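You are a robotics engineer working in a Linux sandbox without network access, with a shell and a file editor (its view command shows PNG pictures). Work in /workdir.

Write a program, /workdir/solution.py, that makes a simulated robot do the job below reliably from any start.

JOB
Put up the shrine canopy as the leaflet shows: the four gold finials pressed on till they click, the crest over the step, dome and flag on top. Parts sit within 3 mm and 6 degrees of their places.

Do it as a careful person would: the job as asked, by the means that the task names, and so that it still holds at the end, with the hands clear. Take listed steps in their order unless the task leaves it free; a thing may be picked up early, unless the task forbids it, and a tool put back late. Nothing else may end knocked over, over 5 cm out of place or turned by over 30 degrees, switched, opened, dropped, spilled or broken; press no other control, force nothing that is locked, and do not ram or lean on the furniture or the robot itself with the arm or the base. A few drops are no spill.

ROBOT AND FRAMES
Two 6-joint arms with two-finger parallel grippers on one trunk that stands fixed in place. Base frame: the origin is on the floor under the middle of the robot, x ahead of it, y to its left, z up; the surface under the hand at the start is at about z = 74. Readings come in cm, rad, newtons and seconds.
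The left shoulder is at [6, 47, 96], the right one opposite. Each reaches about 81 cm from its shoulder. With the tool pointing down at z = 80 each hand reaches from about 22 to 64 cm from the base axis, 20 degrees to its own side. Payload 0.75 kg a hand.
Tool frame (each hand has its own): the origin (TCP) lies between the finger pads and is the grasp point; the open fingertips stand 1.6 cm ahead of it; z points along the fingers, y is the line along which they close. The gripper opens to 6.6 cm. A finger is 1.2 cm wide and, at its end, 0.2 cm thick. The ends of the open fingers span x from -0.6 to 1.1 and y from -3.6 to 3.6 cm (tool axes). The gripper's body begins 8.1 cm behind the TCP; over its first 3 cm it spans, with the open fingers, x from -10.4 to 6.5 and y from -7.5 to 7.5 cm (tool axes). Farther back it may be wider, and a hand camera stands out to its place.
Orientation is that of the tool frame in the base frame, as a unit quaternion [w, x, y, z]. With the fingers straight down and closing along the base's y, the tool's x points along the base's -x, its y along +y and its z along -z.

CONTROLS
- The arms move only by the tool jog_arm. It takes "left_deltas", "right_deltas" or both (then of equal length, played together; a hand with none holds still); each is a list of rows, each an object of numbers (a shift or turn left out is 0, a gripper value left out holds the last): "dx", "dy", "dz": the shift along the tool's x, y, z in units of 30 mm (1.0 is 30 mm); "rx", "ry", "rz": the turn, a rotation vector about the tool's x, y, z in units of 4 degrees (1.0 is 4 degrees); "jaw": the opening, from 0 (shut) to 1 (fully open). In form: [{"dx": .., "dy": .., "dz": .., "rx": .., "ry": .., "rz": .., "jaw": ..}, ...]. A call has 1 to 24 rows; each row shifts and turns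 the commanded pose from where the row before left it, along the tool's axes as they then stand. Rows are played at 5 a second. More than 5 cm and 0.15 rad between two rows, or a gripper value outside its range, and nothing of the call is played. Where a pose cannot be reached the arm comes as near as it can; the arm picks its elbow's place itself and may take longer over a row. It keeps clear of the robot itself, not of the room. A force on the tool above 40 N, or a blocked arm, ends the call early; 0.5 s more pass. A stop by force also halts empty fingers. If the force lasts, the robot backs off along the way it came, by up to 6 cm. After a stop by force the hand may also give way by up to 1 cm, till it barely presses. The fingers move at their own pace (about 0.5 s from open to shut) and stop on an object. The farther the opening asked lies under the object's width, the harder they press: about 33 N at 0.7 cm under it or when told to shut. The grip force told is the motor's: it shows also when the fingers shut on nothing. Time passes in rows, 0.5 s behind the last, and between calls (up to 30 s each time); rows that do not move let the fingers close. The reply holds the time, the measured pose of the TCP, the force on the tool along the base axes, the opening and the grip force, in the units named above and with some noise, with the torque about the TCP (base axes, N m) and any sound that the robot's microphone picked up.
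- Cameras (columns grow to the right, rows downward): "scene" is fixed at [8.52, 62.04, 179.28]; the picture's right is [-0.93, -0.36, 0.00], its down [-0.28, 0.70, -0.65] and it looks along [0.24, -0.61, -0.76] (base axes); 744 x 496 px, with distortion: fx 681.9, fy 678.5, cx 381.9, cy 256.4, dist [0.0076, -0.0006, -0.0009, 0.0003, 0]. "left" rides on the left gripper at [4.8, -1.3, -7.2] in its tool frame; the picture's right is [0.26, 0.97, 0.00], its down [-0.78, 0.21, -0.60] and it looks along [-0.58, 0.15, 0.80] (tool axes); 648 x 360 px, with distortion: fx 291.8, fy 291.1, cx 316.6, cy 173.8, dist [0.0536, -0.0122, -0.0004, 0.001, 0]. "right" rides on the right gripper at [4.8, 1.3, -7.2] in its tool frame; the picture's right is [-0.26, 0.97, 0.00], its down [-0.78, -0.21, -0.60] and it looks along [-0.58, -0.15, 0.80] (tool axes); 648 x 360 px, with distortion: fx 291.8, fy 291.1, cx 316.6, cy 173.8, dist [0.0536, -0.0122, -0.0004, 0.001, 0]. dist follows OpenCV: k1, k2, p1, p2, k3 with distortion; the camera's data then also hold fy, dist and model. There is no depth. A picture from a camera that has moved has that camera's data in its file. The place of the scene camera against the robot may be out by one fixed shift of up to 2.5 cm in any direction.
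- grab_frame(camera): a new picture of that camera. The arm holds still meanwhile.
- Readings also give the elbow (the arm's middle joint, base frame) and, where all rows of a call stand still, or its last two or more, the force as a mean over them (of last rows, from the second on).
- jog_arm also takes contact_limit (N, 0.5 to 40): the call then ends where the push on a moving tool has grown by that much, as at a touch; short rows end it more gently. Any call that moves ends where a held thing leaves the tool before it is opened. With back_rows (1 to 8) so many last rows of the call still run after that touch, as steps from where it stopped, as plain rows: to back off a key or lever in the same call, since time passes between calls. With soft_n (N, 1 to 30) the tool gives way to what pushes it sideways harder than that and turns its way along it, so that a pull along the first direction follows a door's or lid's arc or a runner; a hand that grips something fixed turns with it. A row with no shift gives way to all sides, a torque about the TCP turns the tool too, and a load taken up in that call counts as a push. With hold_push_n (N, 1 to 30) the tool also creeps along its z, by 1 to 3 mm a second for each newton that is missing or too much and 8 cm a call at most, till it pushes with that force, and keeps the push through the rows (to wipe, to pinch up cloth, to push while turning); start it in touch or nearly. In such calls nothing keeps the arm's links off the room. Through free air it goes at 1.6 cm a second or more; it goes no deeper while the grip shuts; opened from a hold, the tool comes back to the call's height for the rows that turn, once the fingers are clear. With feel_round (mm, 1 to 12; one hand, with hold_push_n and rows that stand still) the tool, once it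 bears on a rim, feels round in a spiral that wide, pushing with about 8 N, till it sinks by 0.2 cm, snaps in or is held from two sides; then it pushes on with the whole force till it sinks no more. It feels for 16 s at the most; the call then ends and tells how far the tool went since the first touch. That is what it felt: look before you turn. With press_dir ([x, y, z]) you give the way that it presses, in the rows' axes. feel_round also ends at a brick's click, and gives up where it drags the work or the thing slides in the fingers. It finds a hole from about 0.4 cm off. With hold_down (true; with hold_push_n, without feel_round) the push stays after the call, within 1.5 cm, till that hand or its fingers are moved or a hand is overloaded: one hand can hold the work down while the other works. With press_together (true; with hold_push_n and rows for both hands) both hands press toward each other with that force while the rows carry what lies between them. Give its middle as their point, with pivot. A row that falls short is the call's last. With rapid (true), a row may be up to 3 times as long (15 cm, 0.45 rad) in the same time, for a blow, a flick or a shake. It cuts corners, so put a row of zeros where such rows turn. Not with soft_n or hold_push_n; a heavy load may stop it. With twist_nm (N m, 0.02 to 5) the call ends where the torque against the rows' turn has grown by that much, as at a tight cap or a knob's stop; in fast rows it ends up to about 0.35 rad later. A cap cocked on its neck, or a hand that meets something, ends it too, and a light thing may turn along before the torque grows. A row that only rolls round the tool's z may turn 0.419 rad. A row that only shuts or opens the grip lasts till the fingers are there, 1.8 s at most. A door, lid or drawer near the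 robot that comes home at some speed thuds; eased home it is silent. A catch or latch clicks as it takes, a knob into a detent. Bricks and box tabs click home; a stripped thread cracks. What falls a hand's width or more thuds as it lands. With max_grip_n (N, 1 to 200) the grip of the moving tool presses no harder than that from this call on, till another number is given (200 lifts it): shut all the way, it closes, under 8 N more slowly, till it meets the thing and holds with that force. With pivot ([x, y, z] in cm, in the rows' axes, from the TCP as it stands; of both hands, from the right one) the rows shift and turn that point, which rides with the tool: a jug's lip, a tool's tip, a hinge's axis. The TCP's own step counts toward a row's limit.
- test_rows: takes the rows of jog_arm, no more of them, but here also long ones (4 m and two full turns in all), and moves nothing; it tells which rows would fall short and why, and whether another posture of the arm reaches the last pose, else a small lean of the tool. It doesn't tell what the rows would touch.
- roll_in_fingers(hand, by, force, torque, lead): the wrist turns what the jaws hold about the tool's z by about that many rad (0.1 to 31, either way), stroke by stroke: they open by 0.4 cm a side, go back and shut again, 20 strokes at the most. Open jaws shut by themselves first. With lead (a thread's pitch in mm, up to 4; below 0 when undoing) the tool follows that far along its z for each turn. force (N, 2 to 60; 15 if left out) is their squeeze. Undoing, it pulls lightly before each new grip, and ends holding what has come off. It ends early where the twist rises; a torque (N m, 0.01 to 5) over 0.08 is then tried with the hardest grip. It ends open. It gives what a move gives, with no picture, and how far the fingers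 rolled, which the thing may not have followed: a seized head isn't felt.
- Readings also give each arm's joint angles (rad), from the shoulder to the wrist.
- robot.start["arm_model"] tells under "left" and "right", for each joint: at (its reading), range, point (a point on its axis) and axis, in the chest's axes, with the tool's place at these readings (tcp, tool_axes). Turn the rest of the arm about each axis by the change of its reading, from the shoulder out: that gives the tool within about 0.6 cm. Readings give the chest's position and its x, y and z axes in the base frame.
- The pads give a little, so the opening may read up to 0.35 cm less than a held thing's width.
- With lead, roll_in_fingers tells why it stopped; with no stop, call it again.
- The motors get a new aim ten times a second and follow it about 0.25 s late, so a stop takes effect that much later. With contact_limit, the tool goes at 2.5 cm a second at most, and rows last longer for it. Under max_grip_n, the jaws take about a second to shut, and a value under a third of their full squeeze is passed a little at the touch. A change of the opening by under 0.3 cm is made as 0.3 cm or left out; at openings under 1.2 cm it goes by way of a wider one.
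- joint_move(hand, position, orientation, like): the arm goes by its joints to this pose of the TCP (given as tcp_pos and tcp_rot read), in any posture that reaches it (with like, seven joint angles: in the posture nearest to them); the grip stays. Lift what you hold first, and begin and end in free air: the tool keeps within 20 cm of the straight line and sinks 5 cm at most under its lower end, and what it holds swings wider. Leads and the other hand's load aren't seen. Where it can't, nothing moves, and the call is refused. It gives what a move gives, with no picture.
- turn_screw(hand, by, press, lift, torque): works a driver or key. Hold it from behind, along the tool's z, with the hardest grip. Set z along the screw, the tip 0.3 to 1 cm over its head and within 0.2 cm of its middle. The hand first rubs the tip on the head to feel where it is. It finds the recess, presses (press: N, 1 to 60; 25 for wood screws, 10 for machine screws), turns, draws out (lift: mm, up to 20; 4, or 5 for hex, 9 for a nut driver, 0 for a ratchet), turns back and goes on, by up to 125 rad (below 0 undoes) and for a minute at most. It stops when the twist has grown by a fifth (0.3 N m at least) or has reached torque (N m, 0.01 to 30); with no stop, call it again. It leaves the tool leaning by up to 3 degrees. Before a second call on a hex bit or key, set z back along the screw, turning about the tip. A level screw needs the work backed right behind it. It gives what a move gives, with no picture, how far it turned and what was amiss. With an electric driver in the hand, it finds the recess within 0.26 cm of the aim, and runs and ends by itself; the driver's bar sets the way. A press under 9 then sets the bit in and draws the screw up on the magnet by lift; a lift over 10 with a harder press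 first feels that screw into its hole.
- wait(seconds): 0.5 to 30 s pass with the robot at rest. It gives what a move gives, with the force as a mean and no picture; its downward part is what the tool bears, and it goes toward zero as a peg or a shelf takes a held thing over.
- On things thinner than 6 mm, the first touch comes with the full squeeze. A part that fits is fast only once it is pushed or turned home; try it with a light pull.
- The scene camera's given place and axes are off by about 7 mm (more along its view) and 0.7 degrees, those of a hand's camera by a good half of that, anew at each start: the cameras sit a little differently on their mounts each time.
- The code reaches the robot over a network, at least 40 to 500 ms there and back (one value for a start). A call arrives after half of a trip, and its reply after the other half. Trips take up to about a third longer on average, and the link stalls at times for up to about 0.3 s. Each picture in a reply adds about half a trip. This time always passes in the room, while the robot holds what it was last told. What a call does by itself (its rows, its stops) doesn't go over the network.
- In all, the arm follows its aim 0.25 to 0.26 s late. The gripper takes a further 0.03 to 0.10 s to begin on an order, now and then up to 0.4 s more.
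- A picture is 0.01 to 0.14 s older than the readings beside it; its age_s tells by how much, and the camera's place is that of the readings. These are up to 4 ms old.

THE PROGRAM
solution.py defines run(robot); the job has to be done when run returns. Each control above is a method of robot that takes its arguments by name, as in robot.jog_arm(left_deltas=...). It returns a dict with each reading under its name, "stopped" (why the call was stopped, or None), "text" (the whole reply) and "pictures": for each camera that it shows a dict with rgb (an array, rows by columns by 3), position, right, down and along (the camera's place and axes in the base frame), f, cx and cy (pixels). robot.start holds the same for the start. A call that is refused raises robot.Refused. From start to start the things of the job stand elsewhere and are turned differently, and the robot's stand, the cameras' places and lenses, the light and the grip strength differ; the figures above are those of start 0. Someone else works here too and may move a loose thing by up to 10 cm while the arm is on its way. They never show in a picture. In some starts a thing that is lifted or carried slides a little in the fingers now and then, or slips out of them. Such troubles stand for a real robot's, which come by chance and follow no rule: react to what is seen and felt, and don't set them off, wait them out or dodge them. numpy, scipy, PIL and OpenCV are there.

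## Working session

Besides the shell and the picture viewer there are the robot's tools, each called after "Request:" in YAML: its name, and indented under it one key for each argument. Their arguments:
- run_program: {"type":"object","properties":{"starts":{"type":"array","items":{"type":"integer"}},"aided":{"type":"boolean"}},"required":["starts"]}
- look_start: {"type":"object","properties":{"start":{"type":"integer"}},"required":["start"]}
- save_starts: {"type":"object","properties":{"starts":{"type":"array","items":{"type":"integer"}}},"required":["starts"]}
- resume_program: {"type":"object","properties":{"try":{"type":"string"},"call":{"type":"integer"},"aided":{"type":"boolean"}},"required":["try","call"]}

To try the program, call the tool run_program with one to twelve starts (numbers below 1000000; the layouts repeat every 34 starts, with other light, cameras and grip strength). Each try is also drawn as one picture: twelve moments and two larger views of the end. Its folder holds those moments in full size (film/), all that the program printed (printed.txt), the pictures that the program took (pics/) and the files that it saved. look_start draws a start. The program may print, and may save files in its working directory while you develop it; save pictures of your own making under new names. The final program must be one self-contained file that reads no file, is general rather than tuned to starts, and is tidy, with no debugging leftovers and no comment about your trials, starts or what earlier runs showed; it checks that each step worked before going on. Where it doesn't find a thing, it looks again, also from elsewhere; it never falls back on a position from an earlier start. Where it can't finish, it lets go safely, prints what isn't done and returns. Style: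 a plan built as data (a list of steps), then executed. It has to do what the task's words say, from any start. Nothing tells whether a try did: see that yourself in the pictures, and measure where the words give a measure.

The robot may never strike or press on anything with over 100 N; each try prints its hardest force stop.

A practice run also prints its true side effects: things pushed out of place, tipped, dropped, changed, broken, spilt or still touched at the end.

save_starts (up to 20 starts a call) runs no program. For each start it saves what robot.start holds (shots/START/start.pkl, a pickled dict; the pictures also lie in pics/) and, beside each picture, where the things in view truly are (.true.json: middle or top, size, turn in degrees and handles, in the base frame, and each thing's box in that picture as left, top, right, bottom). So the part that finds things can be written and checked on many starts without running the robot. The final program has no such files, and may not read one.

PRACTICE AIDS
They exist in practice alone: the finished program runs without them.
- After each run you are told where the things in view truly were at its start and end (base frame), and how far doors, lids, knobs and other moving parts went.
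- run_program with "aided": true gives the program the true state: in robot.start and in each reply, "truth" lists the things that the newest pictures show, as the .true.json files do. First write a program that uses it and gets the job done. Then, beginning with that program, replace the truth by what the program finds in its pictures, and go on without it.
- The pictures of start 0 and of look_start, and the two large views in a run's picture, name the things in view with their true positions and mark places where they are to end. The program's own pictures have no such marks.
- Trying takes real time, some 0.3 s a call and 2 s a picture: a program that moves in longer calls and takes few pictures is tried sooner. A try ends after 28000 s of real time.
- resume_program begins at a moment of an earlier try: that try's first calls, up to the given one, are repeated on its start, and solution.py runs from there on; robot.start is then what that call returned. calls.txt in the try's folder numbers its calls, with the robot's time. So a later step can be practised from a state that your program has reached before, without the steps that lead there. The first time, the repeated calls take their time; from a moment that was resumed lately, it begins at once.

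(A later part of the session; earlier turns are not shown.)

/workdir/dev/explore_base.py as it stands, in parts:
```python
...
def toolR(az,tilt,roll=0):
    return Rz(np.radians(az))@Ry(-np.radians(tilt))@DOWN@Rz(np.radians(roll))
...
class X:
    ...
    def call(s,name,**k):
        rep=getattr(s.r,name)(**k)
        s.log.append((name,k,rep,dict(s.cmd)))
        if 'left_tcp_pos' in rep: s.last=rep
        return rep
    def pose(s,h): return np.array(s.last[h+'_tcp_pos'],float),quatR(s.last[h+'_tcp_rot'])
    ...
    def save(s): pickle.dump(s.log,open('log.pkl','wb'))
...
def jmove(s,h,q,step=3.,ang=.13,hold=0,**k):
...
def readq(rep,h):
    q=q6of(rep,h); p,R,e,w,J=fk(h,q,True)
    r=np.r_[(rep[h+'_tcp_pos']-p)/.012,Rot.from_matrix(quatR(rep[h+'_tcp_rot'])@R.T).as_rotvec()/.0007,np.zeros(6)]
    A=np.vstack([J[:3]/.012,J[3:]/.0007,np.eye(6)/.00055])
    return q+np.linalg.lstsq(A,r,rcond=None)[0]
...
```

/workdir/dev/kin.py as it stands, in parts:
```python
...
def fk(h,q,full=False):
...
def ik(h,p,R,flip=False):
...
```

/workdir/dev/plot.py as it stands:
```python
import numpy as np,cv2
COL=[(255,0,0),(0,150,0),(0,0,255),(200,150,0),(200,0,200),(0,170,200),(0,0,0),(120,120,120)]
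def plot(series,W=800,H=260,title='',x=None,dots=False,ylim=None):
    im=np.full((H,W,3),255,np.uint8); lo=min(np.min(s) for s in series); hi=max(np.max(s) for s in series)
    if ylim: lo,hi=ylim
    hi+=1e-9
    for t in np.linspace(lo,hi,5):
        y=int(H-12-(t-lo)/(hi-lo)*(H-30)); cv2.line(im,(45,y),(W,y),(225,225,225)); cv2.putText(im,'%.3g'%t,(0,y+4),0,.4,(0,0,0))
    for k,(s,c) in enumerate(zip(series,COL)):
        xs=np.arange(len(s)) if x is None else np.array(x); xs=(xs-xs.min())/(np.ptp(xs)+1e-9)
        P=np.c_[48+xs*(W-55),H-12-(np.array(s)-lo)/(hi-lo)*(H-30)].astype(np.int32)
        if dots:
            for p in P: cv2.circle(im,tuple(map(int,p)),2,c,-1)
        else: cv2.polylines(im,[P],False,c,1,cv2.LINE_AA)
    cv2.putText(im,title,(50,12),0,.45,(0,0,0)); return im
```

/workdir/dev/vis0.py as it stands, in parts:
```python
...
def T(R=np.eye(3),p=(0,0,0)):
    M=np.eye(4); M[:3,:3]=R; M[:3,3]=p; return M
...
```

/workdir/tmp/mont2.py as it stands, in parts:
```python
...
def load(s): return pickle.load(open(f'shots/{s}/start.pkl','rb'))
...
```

View /workdir/tmp/a.png

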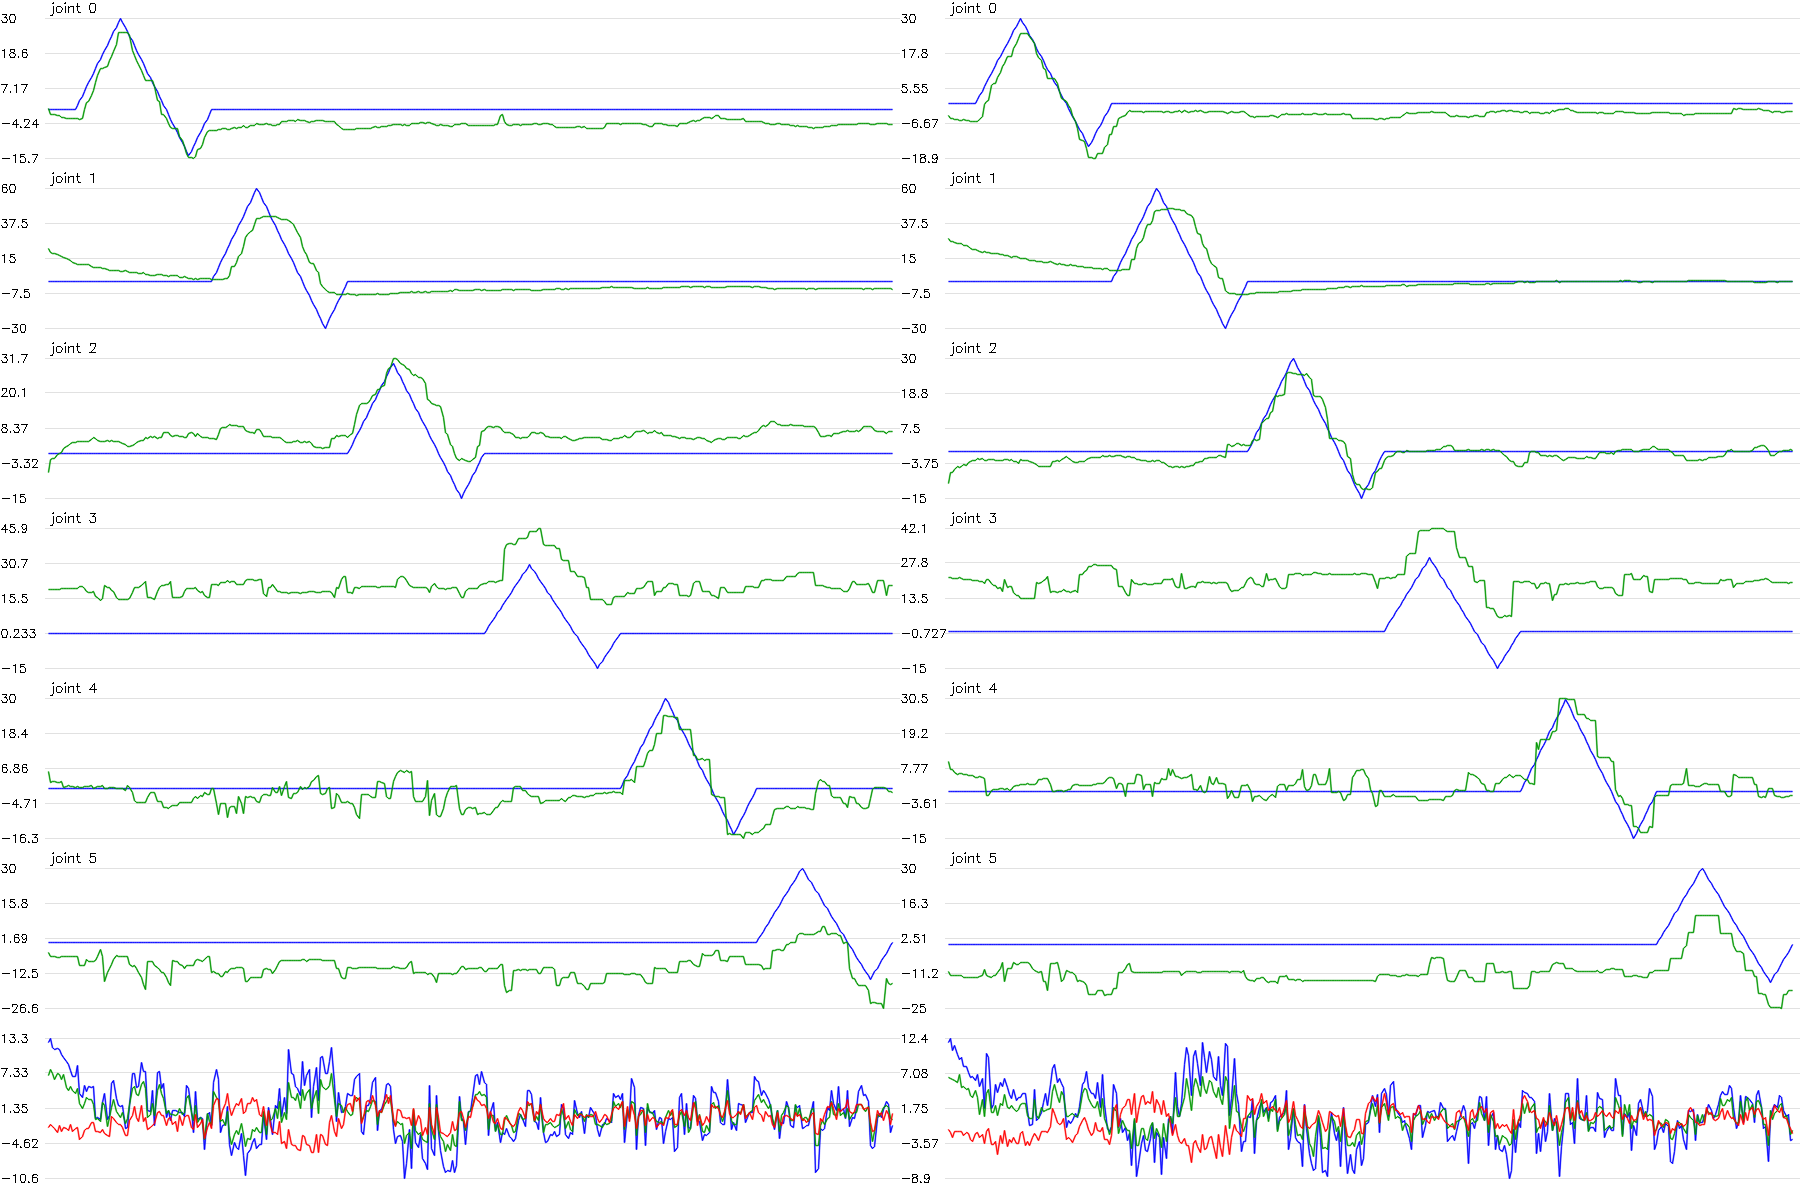

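```bash
cd /workdir; cat > tmp/f4.py <<'E'
import sys,glob; sys.path.insert(0,'/workdir/dev')
from vis0 import *
exec(open('dev/explore_base.py').read())
np.set_printoptions(precision=1,suppress=True,linewidth=200,floatmode='fixed')
log=pickle.load(open('runs/009_start6/log.pkl','rb')); h='right'
L=log[1:]
qc=np.array([ik(h,*l[3][h]) for l in L]); q=np.array([readq(l[2],h) for l in L]); F=np.array([l[2][h+'_contact_force'] for l in L]); M=np.array([l[2][h+'_moment'] for l in L])
for i in list(range(0,20))+list(range(320,345)):
    J=fk(h,q[i],True)[4].copy(); J[:3]/=100
    print(i,L[i][0][:3],L[i][2]['clock'],1000*(q[i]-qc[0]),F[i],100*M[i],'tauF',10*(J[:3].T@F[i])[:3],'tauM',100*(J[3:].T@M[i])[3:])
d=F[200:]-F[200:].mean(0)
print([round(float((d[k:,0]*d[:len(d)-k,0]).mean()/(d[:,0]**2).mean()),2) for k in range(10)])
E
python3 tmp/f4.py
```

```text
0 jog 2.6 [ -4.2  27.5 -10.3  21.8   9.8 -10.5] [11.7  6.4 -1.5] [-3.0 26.0 -5.0] tauF [  1.0  -2.3 -39.4] tauM [10.7 24.4  7.1]
1 jog 3.4 [ -5.1  25.9  -6.9  21.7   7.3 -12.1] [12.4  6.3 -2.0] [-9.0 33.0 -7.0] tauF [ -0.9  -0.3 -39.8] tauM [ 9.7 33.4  8.6]
2 jog 4.1 [ -5.2  25.7  -6.9  21.7   7.4 -12.2] [10.5  6.1 -2.7] [-11.0  29.0  -7.0] tauF [  2.4   4.2 -31.7] tauM [ 6.5 30.8  7.8]
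3 jog 4.9 [ -5.3  25.2  -5.9  21.7   6.2 -12.2] [11.2  5.9 -1.8] [-9.0 27.0 -6.0] tauF [  0.0  -0.4 -36.3] tauM [ 6.8 28.1  7.0]
4 jog 5.7 [ -5.4  24.6  -5.0  21.6   5.8 -12.2] [ 9.9  5.6 -1.9] [-9.0 25.0 -1.0] tauF [  1.7   1.0 -31.7] tauM [ 3.7 26.3  1.9]
5 jog 6.5 [ -5.6  24.4  -5.1  21.7   5.9 -12.3] [ 9.1  6.8 -1.8] [-5.0 25.0 -4.0] tauF [  8.5   0.6 -31.5] tauM [ 8.2 24.5  5.6]
6 jog 7.3 [ -5.8  24.2  -5.0  21.7   6.0 -12.4] [ 9.4  4.8 -1.9] [-4.0 28.0 -7.0] tauF [ -0.6   1.6 -29.0] tauM [11.6 26.7  9.1]
7 jog 8.1 [ -5.6  23.2  -4.3  21.2   5.6 -13.0] [ 8.1  5.0 -2.5] [-8.0 22.0 -8.0] tauF [  3.1   5.2 -23.6] tauM [ 6.4 23.2  8.6]
8 jog 8.9 [ -5.7  23.2  -4.5  21.2   5.6 -13.0] [ 8.1  4.6 -2.0] [-8.0 25.0 -6.0] tauF [  1.4   3.0 -24.5] tauM [ 6.8 25.8  7.0]
9 wai 10.4 [ -5.9  22.2  -3.6  21.1   5.4 -13.0] [ 7.2  4.7 -2.1] [-7.0 21.0 -2.0] tauF [  3.9   4.0 -21.7] tauM [ 4.1 21.9  2.8]
10 wai 12.0 [ -6.0  21.4  -3.4  21.0   5.3 -13.1] [ 6.4  3.6 -3.1] [-8.0 19.0 -7.0] tauF [  1.0   9.6 -14.5] tauM [ 4.7 20.5  7.3]
11 wai 13.6 [ -6.2  20.6  -3.1  20.8   5.2 -13.1] [ 6.6  3.4 -3.3] [-3.0 15.0 -3.0] tauF [ -0.3  10.5 -14.2] tauM [ 5.2 14.7  4.0]
12 wai 15.2 [ -6.3  20.2  -2.8  20.8   4.8 -13.1] [ 5.9  4.4 -2.1] [-6.0 16.0 -5.0] tauF [  5.5   4.9 -17.4] tauM [ 4.1 16.9  5.4]
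13 jog 15.9 [ -6.3  19.5  -2.4  20.8   4.8 -13.1] [ 6.9  3.4 -2.0] [-7.0 26.0 -5.0] tauF [ -0.9   4.2 -19.1] tauM [ 7.5 26.3  6.3]
14 jog 16.7 [ -5.4  19.4  -2.5  20.4   5.0 -12.8] [ 5.0  0.7 -2.8] [ 1.0  3.0 -3.0] tauF [-8.1 10.0 -6.9] tauM [3.4 2.2 3.5]
15 jog 17.5 [ -4.4  18.6  -2.5  20.5   4.7 -12.4] [ 6.2  3.1 -2.3] [ 0.0 15.0  4.0] tauF [ -0.7   6.1 -15.6] tauM [ 4.4 13.3 -2.2]
16 jog 18.2 [-0.3 19.0 -3.1 19.6  4.3 -9.7] [ 1.6  0.5 -3.7] [ 9.0 -8.0  1.0] tauF [-1.5 16.4  6.2] tauM [  3.3 -11.3   0.0]
17 jog 19.0 [  0.8  18.8  -3.0  21.2  -1.1 -12.2] [10.0  4.0 -1.8] [-24.0  27.0   1.0] tauF [ -5.6   1.3 -29.6] tauM [-8.0 35.1 -3.0]
18 jog 19.8 [  1.2  18.5  -2.7  21.0  -1.1 -12.8] [ 9.5  4.6 -1.3] [-18.0  25.0   0.0] tauF [ -2.0  -1.0 -30.7] tauM [-3.7 30.5 -0.9]
19 jog 20.6 [  6.6  18.2  -2.6  19.6   0.5 -12.8] [ 1.6  1.1 -3.8] [ 20.0 -23.0   2.0] tauF [ 1.0 16.7  5.6] tauM [  5.0 -29.7  -0.4]
320 jog 256.1 [-3.2  0.1 -1.2 21.5  2.5 -5.6] [-4.8 -2.1 -1.6] [ 11.0 -23.0  -2.0] tauF [ 1.8 10.7 22.1] tauM [ -0.0 -25.5   1.6]
321 jog 256.9 [-3.3  0.1 -1.4 21.4  2.5 -5.7] [-0.2 -0.5 -0.4] [  7.0 -17.0   4.0] tauF [-1.7  2.1  2.6] tauM [ -3.3 -18.3  -4.4]
322 jog 257.7 [-3.4  0.0 -1.3 21.4  2.5 -5.7] [-1.4 -0.5 -0.9] [  4.0 -19.0   2.0] tauF [1.0 5.1 7.7] tauM [ -5.7 -18.7  -3.4]
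323 jog 258.5 [-3.4  0.0 -1.3 21.4  2.5 -5.7] [-0.9 -0.7 -0.6] [-3.0 -1.0  7.0] tauF [-0.9  3.5  5.6] tauM [-5.9  0.5 -7.6]
324 jog 259.2 [-3.9 -0.2 -1.3 21.2  2.8 -1.7] [-3.1 -1.3 -1.0] [  9.0 -18.0   4.0] tauF [ 1.4  6.7 14.1] tauM [ -2.1 -20.1  -4.0]
325 jog 260.2 [-3.7  0.0 -2.9 21.1  7.6 -0.3] [-4.6 -2.2 -0.6] [3.0 3.0 4.0] tauF [ 1.0  5.9 18.4] tauM [ 1.9  1.3 -2.8]
326 jog 261.0 [-3.7  0.4 -2.9 19.6  2.1  4.6] [1.3 0.7 1.4] [-14.0  28.0   0.0] tauF [ 0.1 -7.5 -9.3] tauM [ 0.6 31.3  0.2]
327 jog 261.8 [-3.7  0.5 -2.9 19.6  2.0  4.6] [1.2 0.3 1.8] [-10.0  28.0   0.0] tauF [-1.4 -9.3 -9.7] tauM [ 3.8 29.4  1.1]
328 jog 262.5 [-3.7  0.5 -2.9 19.6  2.0  4.6] [ 1.5 -0.2  1.0] [-10.0  28.0   2.0] tauF [-4.2 -5.5 -7.2] tauM [ 2.9 29.4 -0.8]
329 jog 263.3 [-3.5  0.6 -2.9 19.8  1.9 11.4] [-3.2 -2.3 -0.4] [  7.0 -20.0   4.0] tauF [-2.6  4.2 13.9] tauM [ -4.6 -21.0  -4.7]
330 jog 264.1 [-3.5  0.6 -2.9 19.8  1.9 11.4] [ 0.7  0.6 -0.4] [ 7.0 -5.0  6.0] tauF [ 1.0  1.4 -1.6] tauM [ 0.9 -7.7 -4.8]
331 jog 264.9 [-3.5  0.6 -2.8 19.8  1.9 11.4] [-0.5 -0.6 -0.9] [ 14.0 -22.0   4.0] tauF [-1.4  4.7  5.2] tauM [  0.2 -26.0  -3.4]
332 jog 265.6 [-3.4  0.8 -2.9 19.4  2.5 11.4] [-0.5  0.7 -0.8] [ 15.0 -24.0   3.0] tauF [4.0 3.9 2.9] tauM [  0.6 -28.2  -2.4]
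333 jog 266.5 [-3.5  0.7 -2.6 19.4  2.6 11.4] [ 0.6 -0.5 -0.7] [ 15.0 -24.0   1.0] tauF [-3.4  3.1  1.3] tauM [  1.4 -28.2  -0.5]
334 jog 267.3 [-3.5  0.7 -2.6 19.4  2.6 11.4] [1.0 1.5 1.9] [5.0 4.0 6.0] tauF [  4.1 -10.0 -11.2] tauM [ 3.0  1.2 -4.2]
335 jog 268.1 [-3.4  0.4 -2.1 19.4  2.4 11.4] [2.3 1.0 0.7] [ 2.0 -2.0  6.0] tauF [ -0.9  -4.8 -10.4] tauM [-1.9 -2.7 -5.6]
336 jog 268.9 [-3.4  0.5 -2.1 19.4  2.3 11.4] [1.3 0.8 1.0] [-1.0 -1.0  3.0] tauF [ 0.5 -5.7 -8.2] tauM [-2.5 -0.4 -3.2]
337 jog 269.6 [-3.3  0.4 -1.9 19.5  2.4 11.5] [0.2 0.6 0.0] [0.0 7.0 2.0] tauF [ 2.1 -0.3 -1.5] tauM [ 2.1  6.2 -1.1]
338 jog 270.4 [-3.3  0.6 -1.9 19.5  2.3 11.5] [ 0.7  0.5 -0.2] [ 0.0 -2.0  6.0] tauF [ 0.5  0.4 -2.1] tauM [-3.5 -1.8 -6.0]
339 jog 271.2 [-3.2  0.5 -1.7 19.5  2.4 11.5] [2.3 0.6 0.2] [3.0 0.0 4.0] tauF [-2.6 -2.3 -8.2] tauM [ 0.6 -1.4 -3.2]
340 jog 272.0 [-3.4  0.6 -1.7 20.9  0.2  4.4] [3.7 3.2 1.1] [-18.0  24.0  -2.0] tauF [  5.2  -8.1 -19.0] tauM [-3.4 29.6  0.8]
341 jog 272.7 [-3.5  0.6 -1.6 20.9  0.2  4.4] [4.3 2.1 1.7] [-21.0  25.0   1.0] tauF [ -0.7 -10.9 -21.0] tauM [-6.7 31.9 -2.7]
342 jog 273.5 [-3.4  0.6 -1.5 20.9  0.2  4.4] [3.8 2.1 0.0] [-19.0  24.0   1.0] tauF [  0.4  -2.6 -14.1] tauM [-5.5 30.1 -2.4]
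343 jog 274.3 [-3.4 -0.3  0.2 20.9 -1.4  4.4] [3.8 3.0 1.4] [-18.0  21.0   0.0] tauF [  4.2  -9.5 -20.0] tauM [-5.5 27.0 -1.5]
344 jog 275.1 [-3.3 -0.2  0.4 20.9 -1.4  4.5] [5.1 2.7 0.6] [-11.0  12.0  -1.0] tauF [  0.0  -6.3 -20.7] tauM [-3.3 15.7 -0.1]
[1.0, 0.46, 0.27, 0.1, 0.07, 0.06, 0.02, 0.01, -0.03, 0.05]
```

```bash
cd /workdir; cat dev/kin.py dev/explore_base.py > solution.py; cat >> solution.py <<'E'
def run(robot):
    x=X(robot); x.q={h:ik(h,*x.pose(h)) for h in('left','right')}
    try: go(x)
    finally: x.save()
def go(x):
    h='right'
    q=ik(h,np.array([48,-25,90.]),toolR(25,15)); x.jmove(h,q); x.call('wait',seconds=30); x.call('wait',seconds=30)
    J=lambda rows,**k: x.call('jog_arm',right_deltas=rows,**k)
    for i in range(24): J([{'rz':1e-5}])
    for i in range(24): J([{'rz':(-1)**i*.002}])
    for i in range(24): J([{'rz':(-1)**i*.02}])
    for i in range(24): J([{'rz':(-1)**i*.02},{},{}])
    for i in range(24): J([{'rz':(-1)**i*.3}])
    for i in range(24): J([{'rz':(-1)**i*.3}],contact_limit=20)
    for i in range(24): J([{'dx':(-1)**i*.01}])
    for i in range(24): J([{'dx':(-1)**i*.1}])
    for i in range(24): J([{'dx':(-1)**i*.1/4}]*4)
    for i in range(24): J([{'jaw':.5+.2*(i%2)}])
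    for i in range(24): J([{'rz':.02}])
    for i in range(24): J([{'rz':-.02}])
E
```

```text
(no output)
```

Request:
run_program:
  starts: [6]
  aided: true

```text
start 6: the program ran to its end; ended at 317 s after 291 calls; force stops 0; side effects: none; picture: runs/010_start6/film.png
truly, at the start (base frame, cm): canopy plinth middle [51.2, 2.8, 75.4], turned -90.0 degrees; pillar middle [51.4, 38.6, 82.4], turned -92.0 degrees; pillar middle [51.2, 33.0, 82.4], turned -92.0 degrees; pillar middle [51.0, 27.4, 82.4], turned -92.0 degrees; pillar middle [50.8, 21.8, 82.4], turned -92.0 degrees; back screen middle [58.1, 29.9, 80.7], turned -92.0 degrees; side railing middle [43.8, 36.5, 77.2], turned -92.0 degrees; side railing middle [43.4, 24.5, 77.2], turned -92.0 degrees; canopy roof middle [53.1, -26.5, 77.7], turned -90.0 degrees; dome middle [41.2, -6.3, 76.5], turned -100.0 degrees; saffron flag middle [32.3, 12.2, 74.4], turned 55.0 degrees; crest middle [38.7, -33.3, 77.6], turned -90.0 degrees; gold finial middle [36.9, 39.1, 77.7], turned -92.0 degrees; gold finial middle [36.7, 33.6, 77.7], turned -92.0 degrees; gold finial middle [36.5, 28.0, 77.7], turned -92.0 degrees; gold finial middle [36.3, 22.4, 77.7], turned -92.0 degrees
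truly, at the end (base frame, cm): canopy plinth middle [51.2, 2.8, 75.4], turned -90.0 degrees; pillar middle [51.4, 38.6, 82.4], turned -92.0 degrees; pillar middle [51.2, 33.0, 82.4], turned -92.0 degrees; pillar middle [51.0, 27.4, 82.4], turned -92.0 degrees; pillar middle [50.8, 21.8, 82.4], turned -92.0 degrees; back screen middle [58.1, 29.9, 80.7], turned -92.0 degrees; side railing middle [43.8, 36.5, 77.2], turned -92.0 degrees; side railing middle [43.4, 24.5, 77.2], turned -92.0 degrees; canopy roof middle [53.1, -26.5, 77.7], turned -90.0 degrees; dome middle [41.2, -6.3, 76.5], turned -100.0 degrees; saffron flag middle [32.3, 12.2, 74.4], turned 55.0 degrees; crest middle [38.7, -33.3, 77.6], turned -90.0 degrees; gold finial middle [36.9, 39.1, 77.7], turned -92.0 degrees; gold finial middle [36.7, 33.6, 77.7], turned -92.0 degrees; gold finial middle [36.5, 28.0, 77.7], turned -92.0 degrees; gold finial middle [36.3, 22.4, 77.7], turned -92.0 degrees
```

```bash
cd /workdir; cat > tmp/f5.py <<'E'
import sys,glob; sys.path.insert(0,'/workdir/dev')
from vis0 import *
from plot import plot
exec(open('dev/explore_base.py').read())
log=pickle.load(open(sorted(glob.glob('runs/*/log.pkl'))[-1],'rb')); h='right'
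L=log[4:]
q=np.array([readq(l[2],h) for l in L]); F=np.array([l[2][h+'_contact_force'] for l in L]); M=np.array([l[2][h+'_moment'] for l in L]); P=np.array([l[2][h+'_tcp_pos'] for l in L])
ims=[plot(1000*(q-q[0]).T[:3],W=1700,H=200),plot(1000*(q-q[0]).T[3:5],W=1700,H=200),plot(1000*(q-q[0]).T[5:],W=1700,H=150),plot((P-P[0]).T,W=1700,H=200),plot(F.T,W=1700,H=200),plot(M.T,W=1700,H=200)]
im=np.vstack(ims)
for k in range(13): x=int(48+k*24/(len(L)-1)*1645); cv2.line(im,(x,0),(x,2000),(180,180,180))
cv2.imwrite('tmp/a.png',im)
E
python3 tmp/f5.py
```

```text
(no output)
```

View /workdir/tmp/a.png

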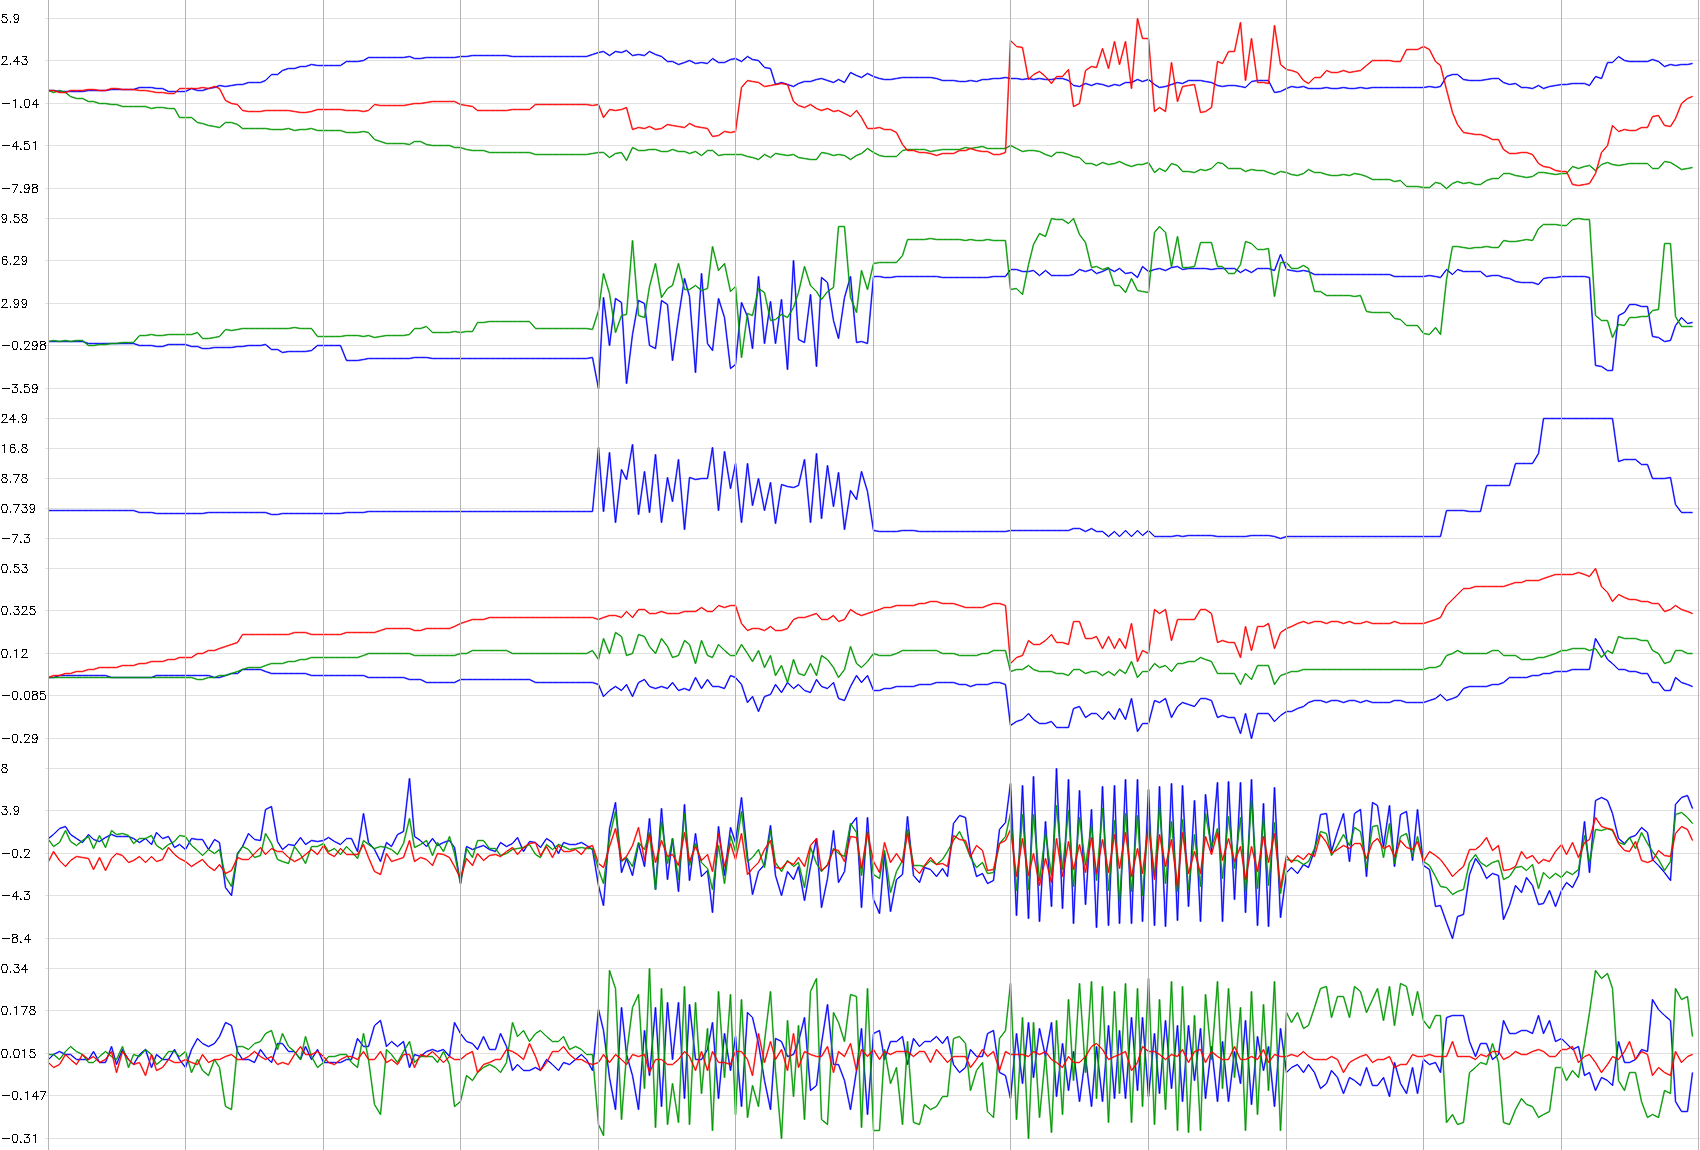

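```bash
cd /workdir && ls dev runs && cat dev/kin.py && cat dev/explore_base.py
```

```text
dev:
crop.py
explore_base.py
kin.py
mont.py
plot.py
vis0.py

runs:
002_start1
004_start0
005_start0
006_start18
006_start21
006_start30
006_start6
007_start18
008_start18
009_start18
009_start6
010_start6
import numpy as np
from scipy.spatial.transform import Rotation as Rot
def Rz(a): c,s=np.cos(a),np.sin(a); return np.array([[c,-s,0],[s,c,0],[0,0,1.]])
def Ry(a): c,s=np.cos(a),np.sin(a); return np.array([[c,0,s],[0,1,0],[-s,0,c]])
def Rx(a): c,s=np.cos(a),np.sin(a); return np.array([[1,0,0],[0,c,-s],[0,s,c]])
def quatR(q): return Rot.from_quat([q[1],q[2],q[3],q[0]]).as_matrix()
SH={'left':np.array([6,47,96.]),'right':np.array([6,-47,96.])}
SG={'left':-1,'right':1}
LT=19.974
def fk(h,q,full=False):
    s=SG[h]; q1,q2,q4,q5,q6,q7=q
    A=Rz(s*q1); B=A@Ry(q2); e=SH[h]+B@[5.955,0,30]
    C=B@Ry(q4); w=e+C@[0,0,30]
    D=C@Rz(s*q5); E=D@Ry(q6); R=E@Rz(s*q7)
    p=w+LT*R[:,2]
    if full:
        ax=[s*np.array([0,0,1.]),A[:,1],A[:,1],s*C[:,2],D[:,1],s*R[:,2]]; pt=[SH[h],SH[h],e,w,w,w]
        J=np.array([np.r_[np.cross(a,p-o),a] for a,o in zip(ax,pt)]).T
        return p,R,e,w,J
    return p,R
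def ik(h,p,R,flip=False):
    s=SG[h]; w=p-LT*R[:,2]-SH[h]
    q1=np.arctan2(w[1],w[0]); r=np.hypot(w[0],w[1]); d=np.hypot(r,w[2])
    a=np.hypot(5.955,30); off=np.arctan2(5.955,30)
    c=(d*d-a*a-900)/(60*a)
    if abs(c)>1: return None
    b=np.arccos(c)
    q2=np.arctan2(r,w[2])-np.arctan2(30*np.sin(b),a+30*np.cos(b))-off; q4=b+off
    M=(Rz(q1)@Ry(q2+q4)).T@R
    q6=np.arccos(np.clip(M[2,2],-1,1)); q5=np.arctan2(M[1,2],M[0,2]); q7=np.arctan2(M[2,1],-M[2,0])
    if flip:
        q6=-q6; q5=(q5+2*np.pi)%(2*np.pi)-np.pi; q7=(q7+2*np.pi)%(2*np.pi)-np.pi
    return np.array([s*q1,q2,q4,s*q5,q6,s*q7])
def q6of(rep,h): q=np.array(rep[h+'_joint angles']); return q[[0,1,3,4,5,6]]
import pickle, time
DOWN=np.diag([-1.,1,-1])
def toolR(az,tilt,roll=0):
    return Rz(np.radians(az))@Ry(-np.radians(tilt))@DOWN@Rz(np.radians(roll))
CAMP={'left':np.array([4.78,-1.28,-7.24]),'right':np.array([4.78,1.28,-7.24])}
CAMA={'left':np.array([-.576,.154,.803]),'right':np.array([-.576,-.154,.803])}
CAMD={'left':np.array([-.776,.208,-.596]),'right':np.array([-.776,-.208,-.596])}
class X:
    def __init__(s,robot):
        s.r=robot; s.last=robot.start; s.log=[('start',{},robot.start,None)]
        s.cmd={h:s.pose(h) for h in('left','right')}
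    def call(s,name,**k):
        rep=getattr(s.r,name)(**k)
        s.log.append((name,k,rep,dict(s.cmd)))
        if 'left_tcp_pos' in rep: s.last=rep
        return rep
    def pose(s,h): return np.array(s.last[h+'_tcp_pos'],float),quatR(s.last[h+'_tcp_rot'])
    def rows(s,p0,R0,p1,R1,step=2.0,ang=0.1):
        rv=Rot.from_matrix(R0.T@R1).as_rotvec()
        n=int(max(1,np.ceil(np.linalg.norm(p1-p0)/step),np.ceil(np.linalg.norm(rv)/ang)))
        out=[];R=R0
        for i in range(n):
            d=R.T@(p1-p0)/n/3; w=np.degrees(rv/n)/4
            out.append(dict(dx=float(d[0]),dy=float(d[1]),dz=float(d[2]),rx=float(w[0]),ry=float(w[1]),rz=float(w[2])))
            R=R@Rot.from_rotvec(rv/n).as_matrix()
        return out
    def move(s,h,p,R,step=2.0,quiet=False,**k):
        p=np.array(p,float)
        if ik(h,p,R) is None: print('UNREACHABLE',h,p); return None
        p0,R0=s.cmd[h]
        rows=s.rows(p0,R0,p,R,step)
        s.cmd[h]=(p,R)
        for i in range(0,len(rows),24):
            rep=s.call('jog_arm',**{h+'_deltas':rows[i:i+24]},**k)
            if rep['stopped']: print('STOP',rep['stopped']); s.cmd[h]=s.pose(h); break
        p1,R1=s.pose(h)
        if not quiet: print(len(s.log)-1,h,'move',np.round(p,1),'err',np.round(p1-p,2),np.round(np.degrees(Rot.from_matrix(R1@R.T).as_rotvec()),1),rep[h+'_contact_force'])
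        return rep
    def look(s,h,target,dist,az,tilt,roll=0,up=0.25):
        R=toolR(az,tilt,roll); d=CAMA[h]-up*CAMD[h]; d/=np.linalg.norm(d)
        p=np.array(target)-R@(d*dist+CAMP[h])
        if s.move(h,p,R): s.call('wait',seconds=0.5); s.grab(h)
    def jaw(s,h,v,**k): return s.call('jog_arm',**{h+'_deltas':[{'jaw':v}]},**k)
    def grab(s,c): return s.call('grab_frame',camera=c)
    def thing(s,n,i=0): return [t for t in s.r.start['truth'] if t['name']==n][i]
    def save(s): pickle.dump(s.log,open('log.pkl','wb'))
def jrows(h,qs):
    out=[]
    for a,b in zip(qs[:-1],qs[1:]):
        p0,R0=fk(h,a); p1,R1=fk(h,b); d=R0.T@(p1-p0)/3; w=np.degrees(Rot.from_matrix(R0.T@R1).as_rotvec())/4
        out.append(dict(zip(('dx','dy','dz','rx','ry','rz'),map(float,np.r_[d,w]))))
    return out
def jmove(s,h,q,step=3.,ang=.13,hold=0,**k):
    q0=s.q[h]; n=1
    while True:
        qs=[q0+(q-q0)*i/n for i in range(n+1)]; rows=jrows(h,qs)
        if all(np.linalg.norm([r['dx'],r['dy'],r['dz']])*3<=step and np.radians(4*np.linalg.norm([r['rx'],r['ry'],r['rz']]))<=ang for r in rows): break
        n+=1
    rows+=[{}]*hold
    s.q[h]=np.array(q); s.cmd[h]=fk(h,q)
    for i in range(0,len(rows),24):
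        rep=s.call('jog_arm',**{h+'_deltas':rows[i:i+24]},**k)
        if rep['stopped']: print('STOP',rep['stopped']); s.cmd[h]=s.pose(h); s.q[h]=q6of(rep,h); break
    return rep
X.jmove=jmove
LO=np.array([-3.05,-1.8,.25,-3.05,-1.8,-3.05]); HI=np.array([3.05,1.2,3.1,3.05,2.15,3.05])
def readq(rep,h):
    q=q6of(rep,h); p,R,e,w,J=fk(h,q,True)
    r=np.r_[(rep[h+'_tcp_pos']-p)/.012,Rot.from_matrix(quatR(rep[h+'_tcp_rot'])@R.T).as_rotvec()/.0007,np.zeros(6)]
    A=np.vstack([J[:3]/.012,J[3:]/.0007,np.eye(6)/.00055])
    return q+np.linalg.lstsq(A,r,rcond=None)[0]
def true(s,h): return fk(h,readq(s.last,h)+s.off[h])
def ikn(h,p,R,like):
    c=[ik(h,np.array(p,float),R,f) for f in(False,True)]
    assert c[0] is not None,('unreachable',h,p)
    return min(c,key=lambda q:np.abs(q-like).sum()+100*((q<LO)|(q>HI)).any())
def goto(s,h,p,R,n=0,tol=.1,step=2.,line=False,**k):
    p=np.array(p,float); qt=ikn(h,p,R,s.q[h])-s.off[h]
    if line:
        p0,R0=s.true(h); m=int(np.ceil(np.linalg.norm(p-p0)/3))
        for i in range(1,m): s.jmove(h,ikn(h,p0+(p-p0)*i/m,R,s.q[h])-s.off[h]+s.bias(h,qt),step=step)
    rep=s.jmove(h,qt+s.bias(h,qt),step=step,**k)
    for i in range(n):
        if np.linalg.norm(s.true(h)[0]-p)<tol: break
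        rep=s.jmove(h,s.q[h]+.8*(qt-readq(s.last,h)))
    p1,R1=s.true(h); print(len(s.log)-1,h,'goto',p.round(1),'err',(p1-p).round(2),np.degrees(Rot.from_matrix(R1@R.T).as_rotvec()).round(1),rep[h+'_contact_force'],rep[h+'_finger_gap'])
def bias(s,h,qt):
    d=qt-readq(s.last,h)
    return np.where(d>0,[.003,.010,.005,.003,.003,.004],[-.003,-.024,-.009,-.003,-.003,-.004])*np.minimum(1,abs(d)/.01)
X.true=true; X.goto=goto; X.bias=bias
```

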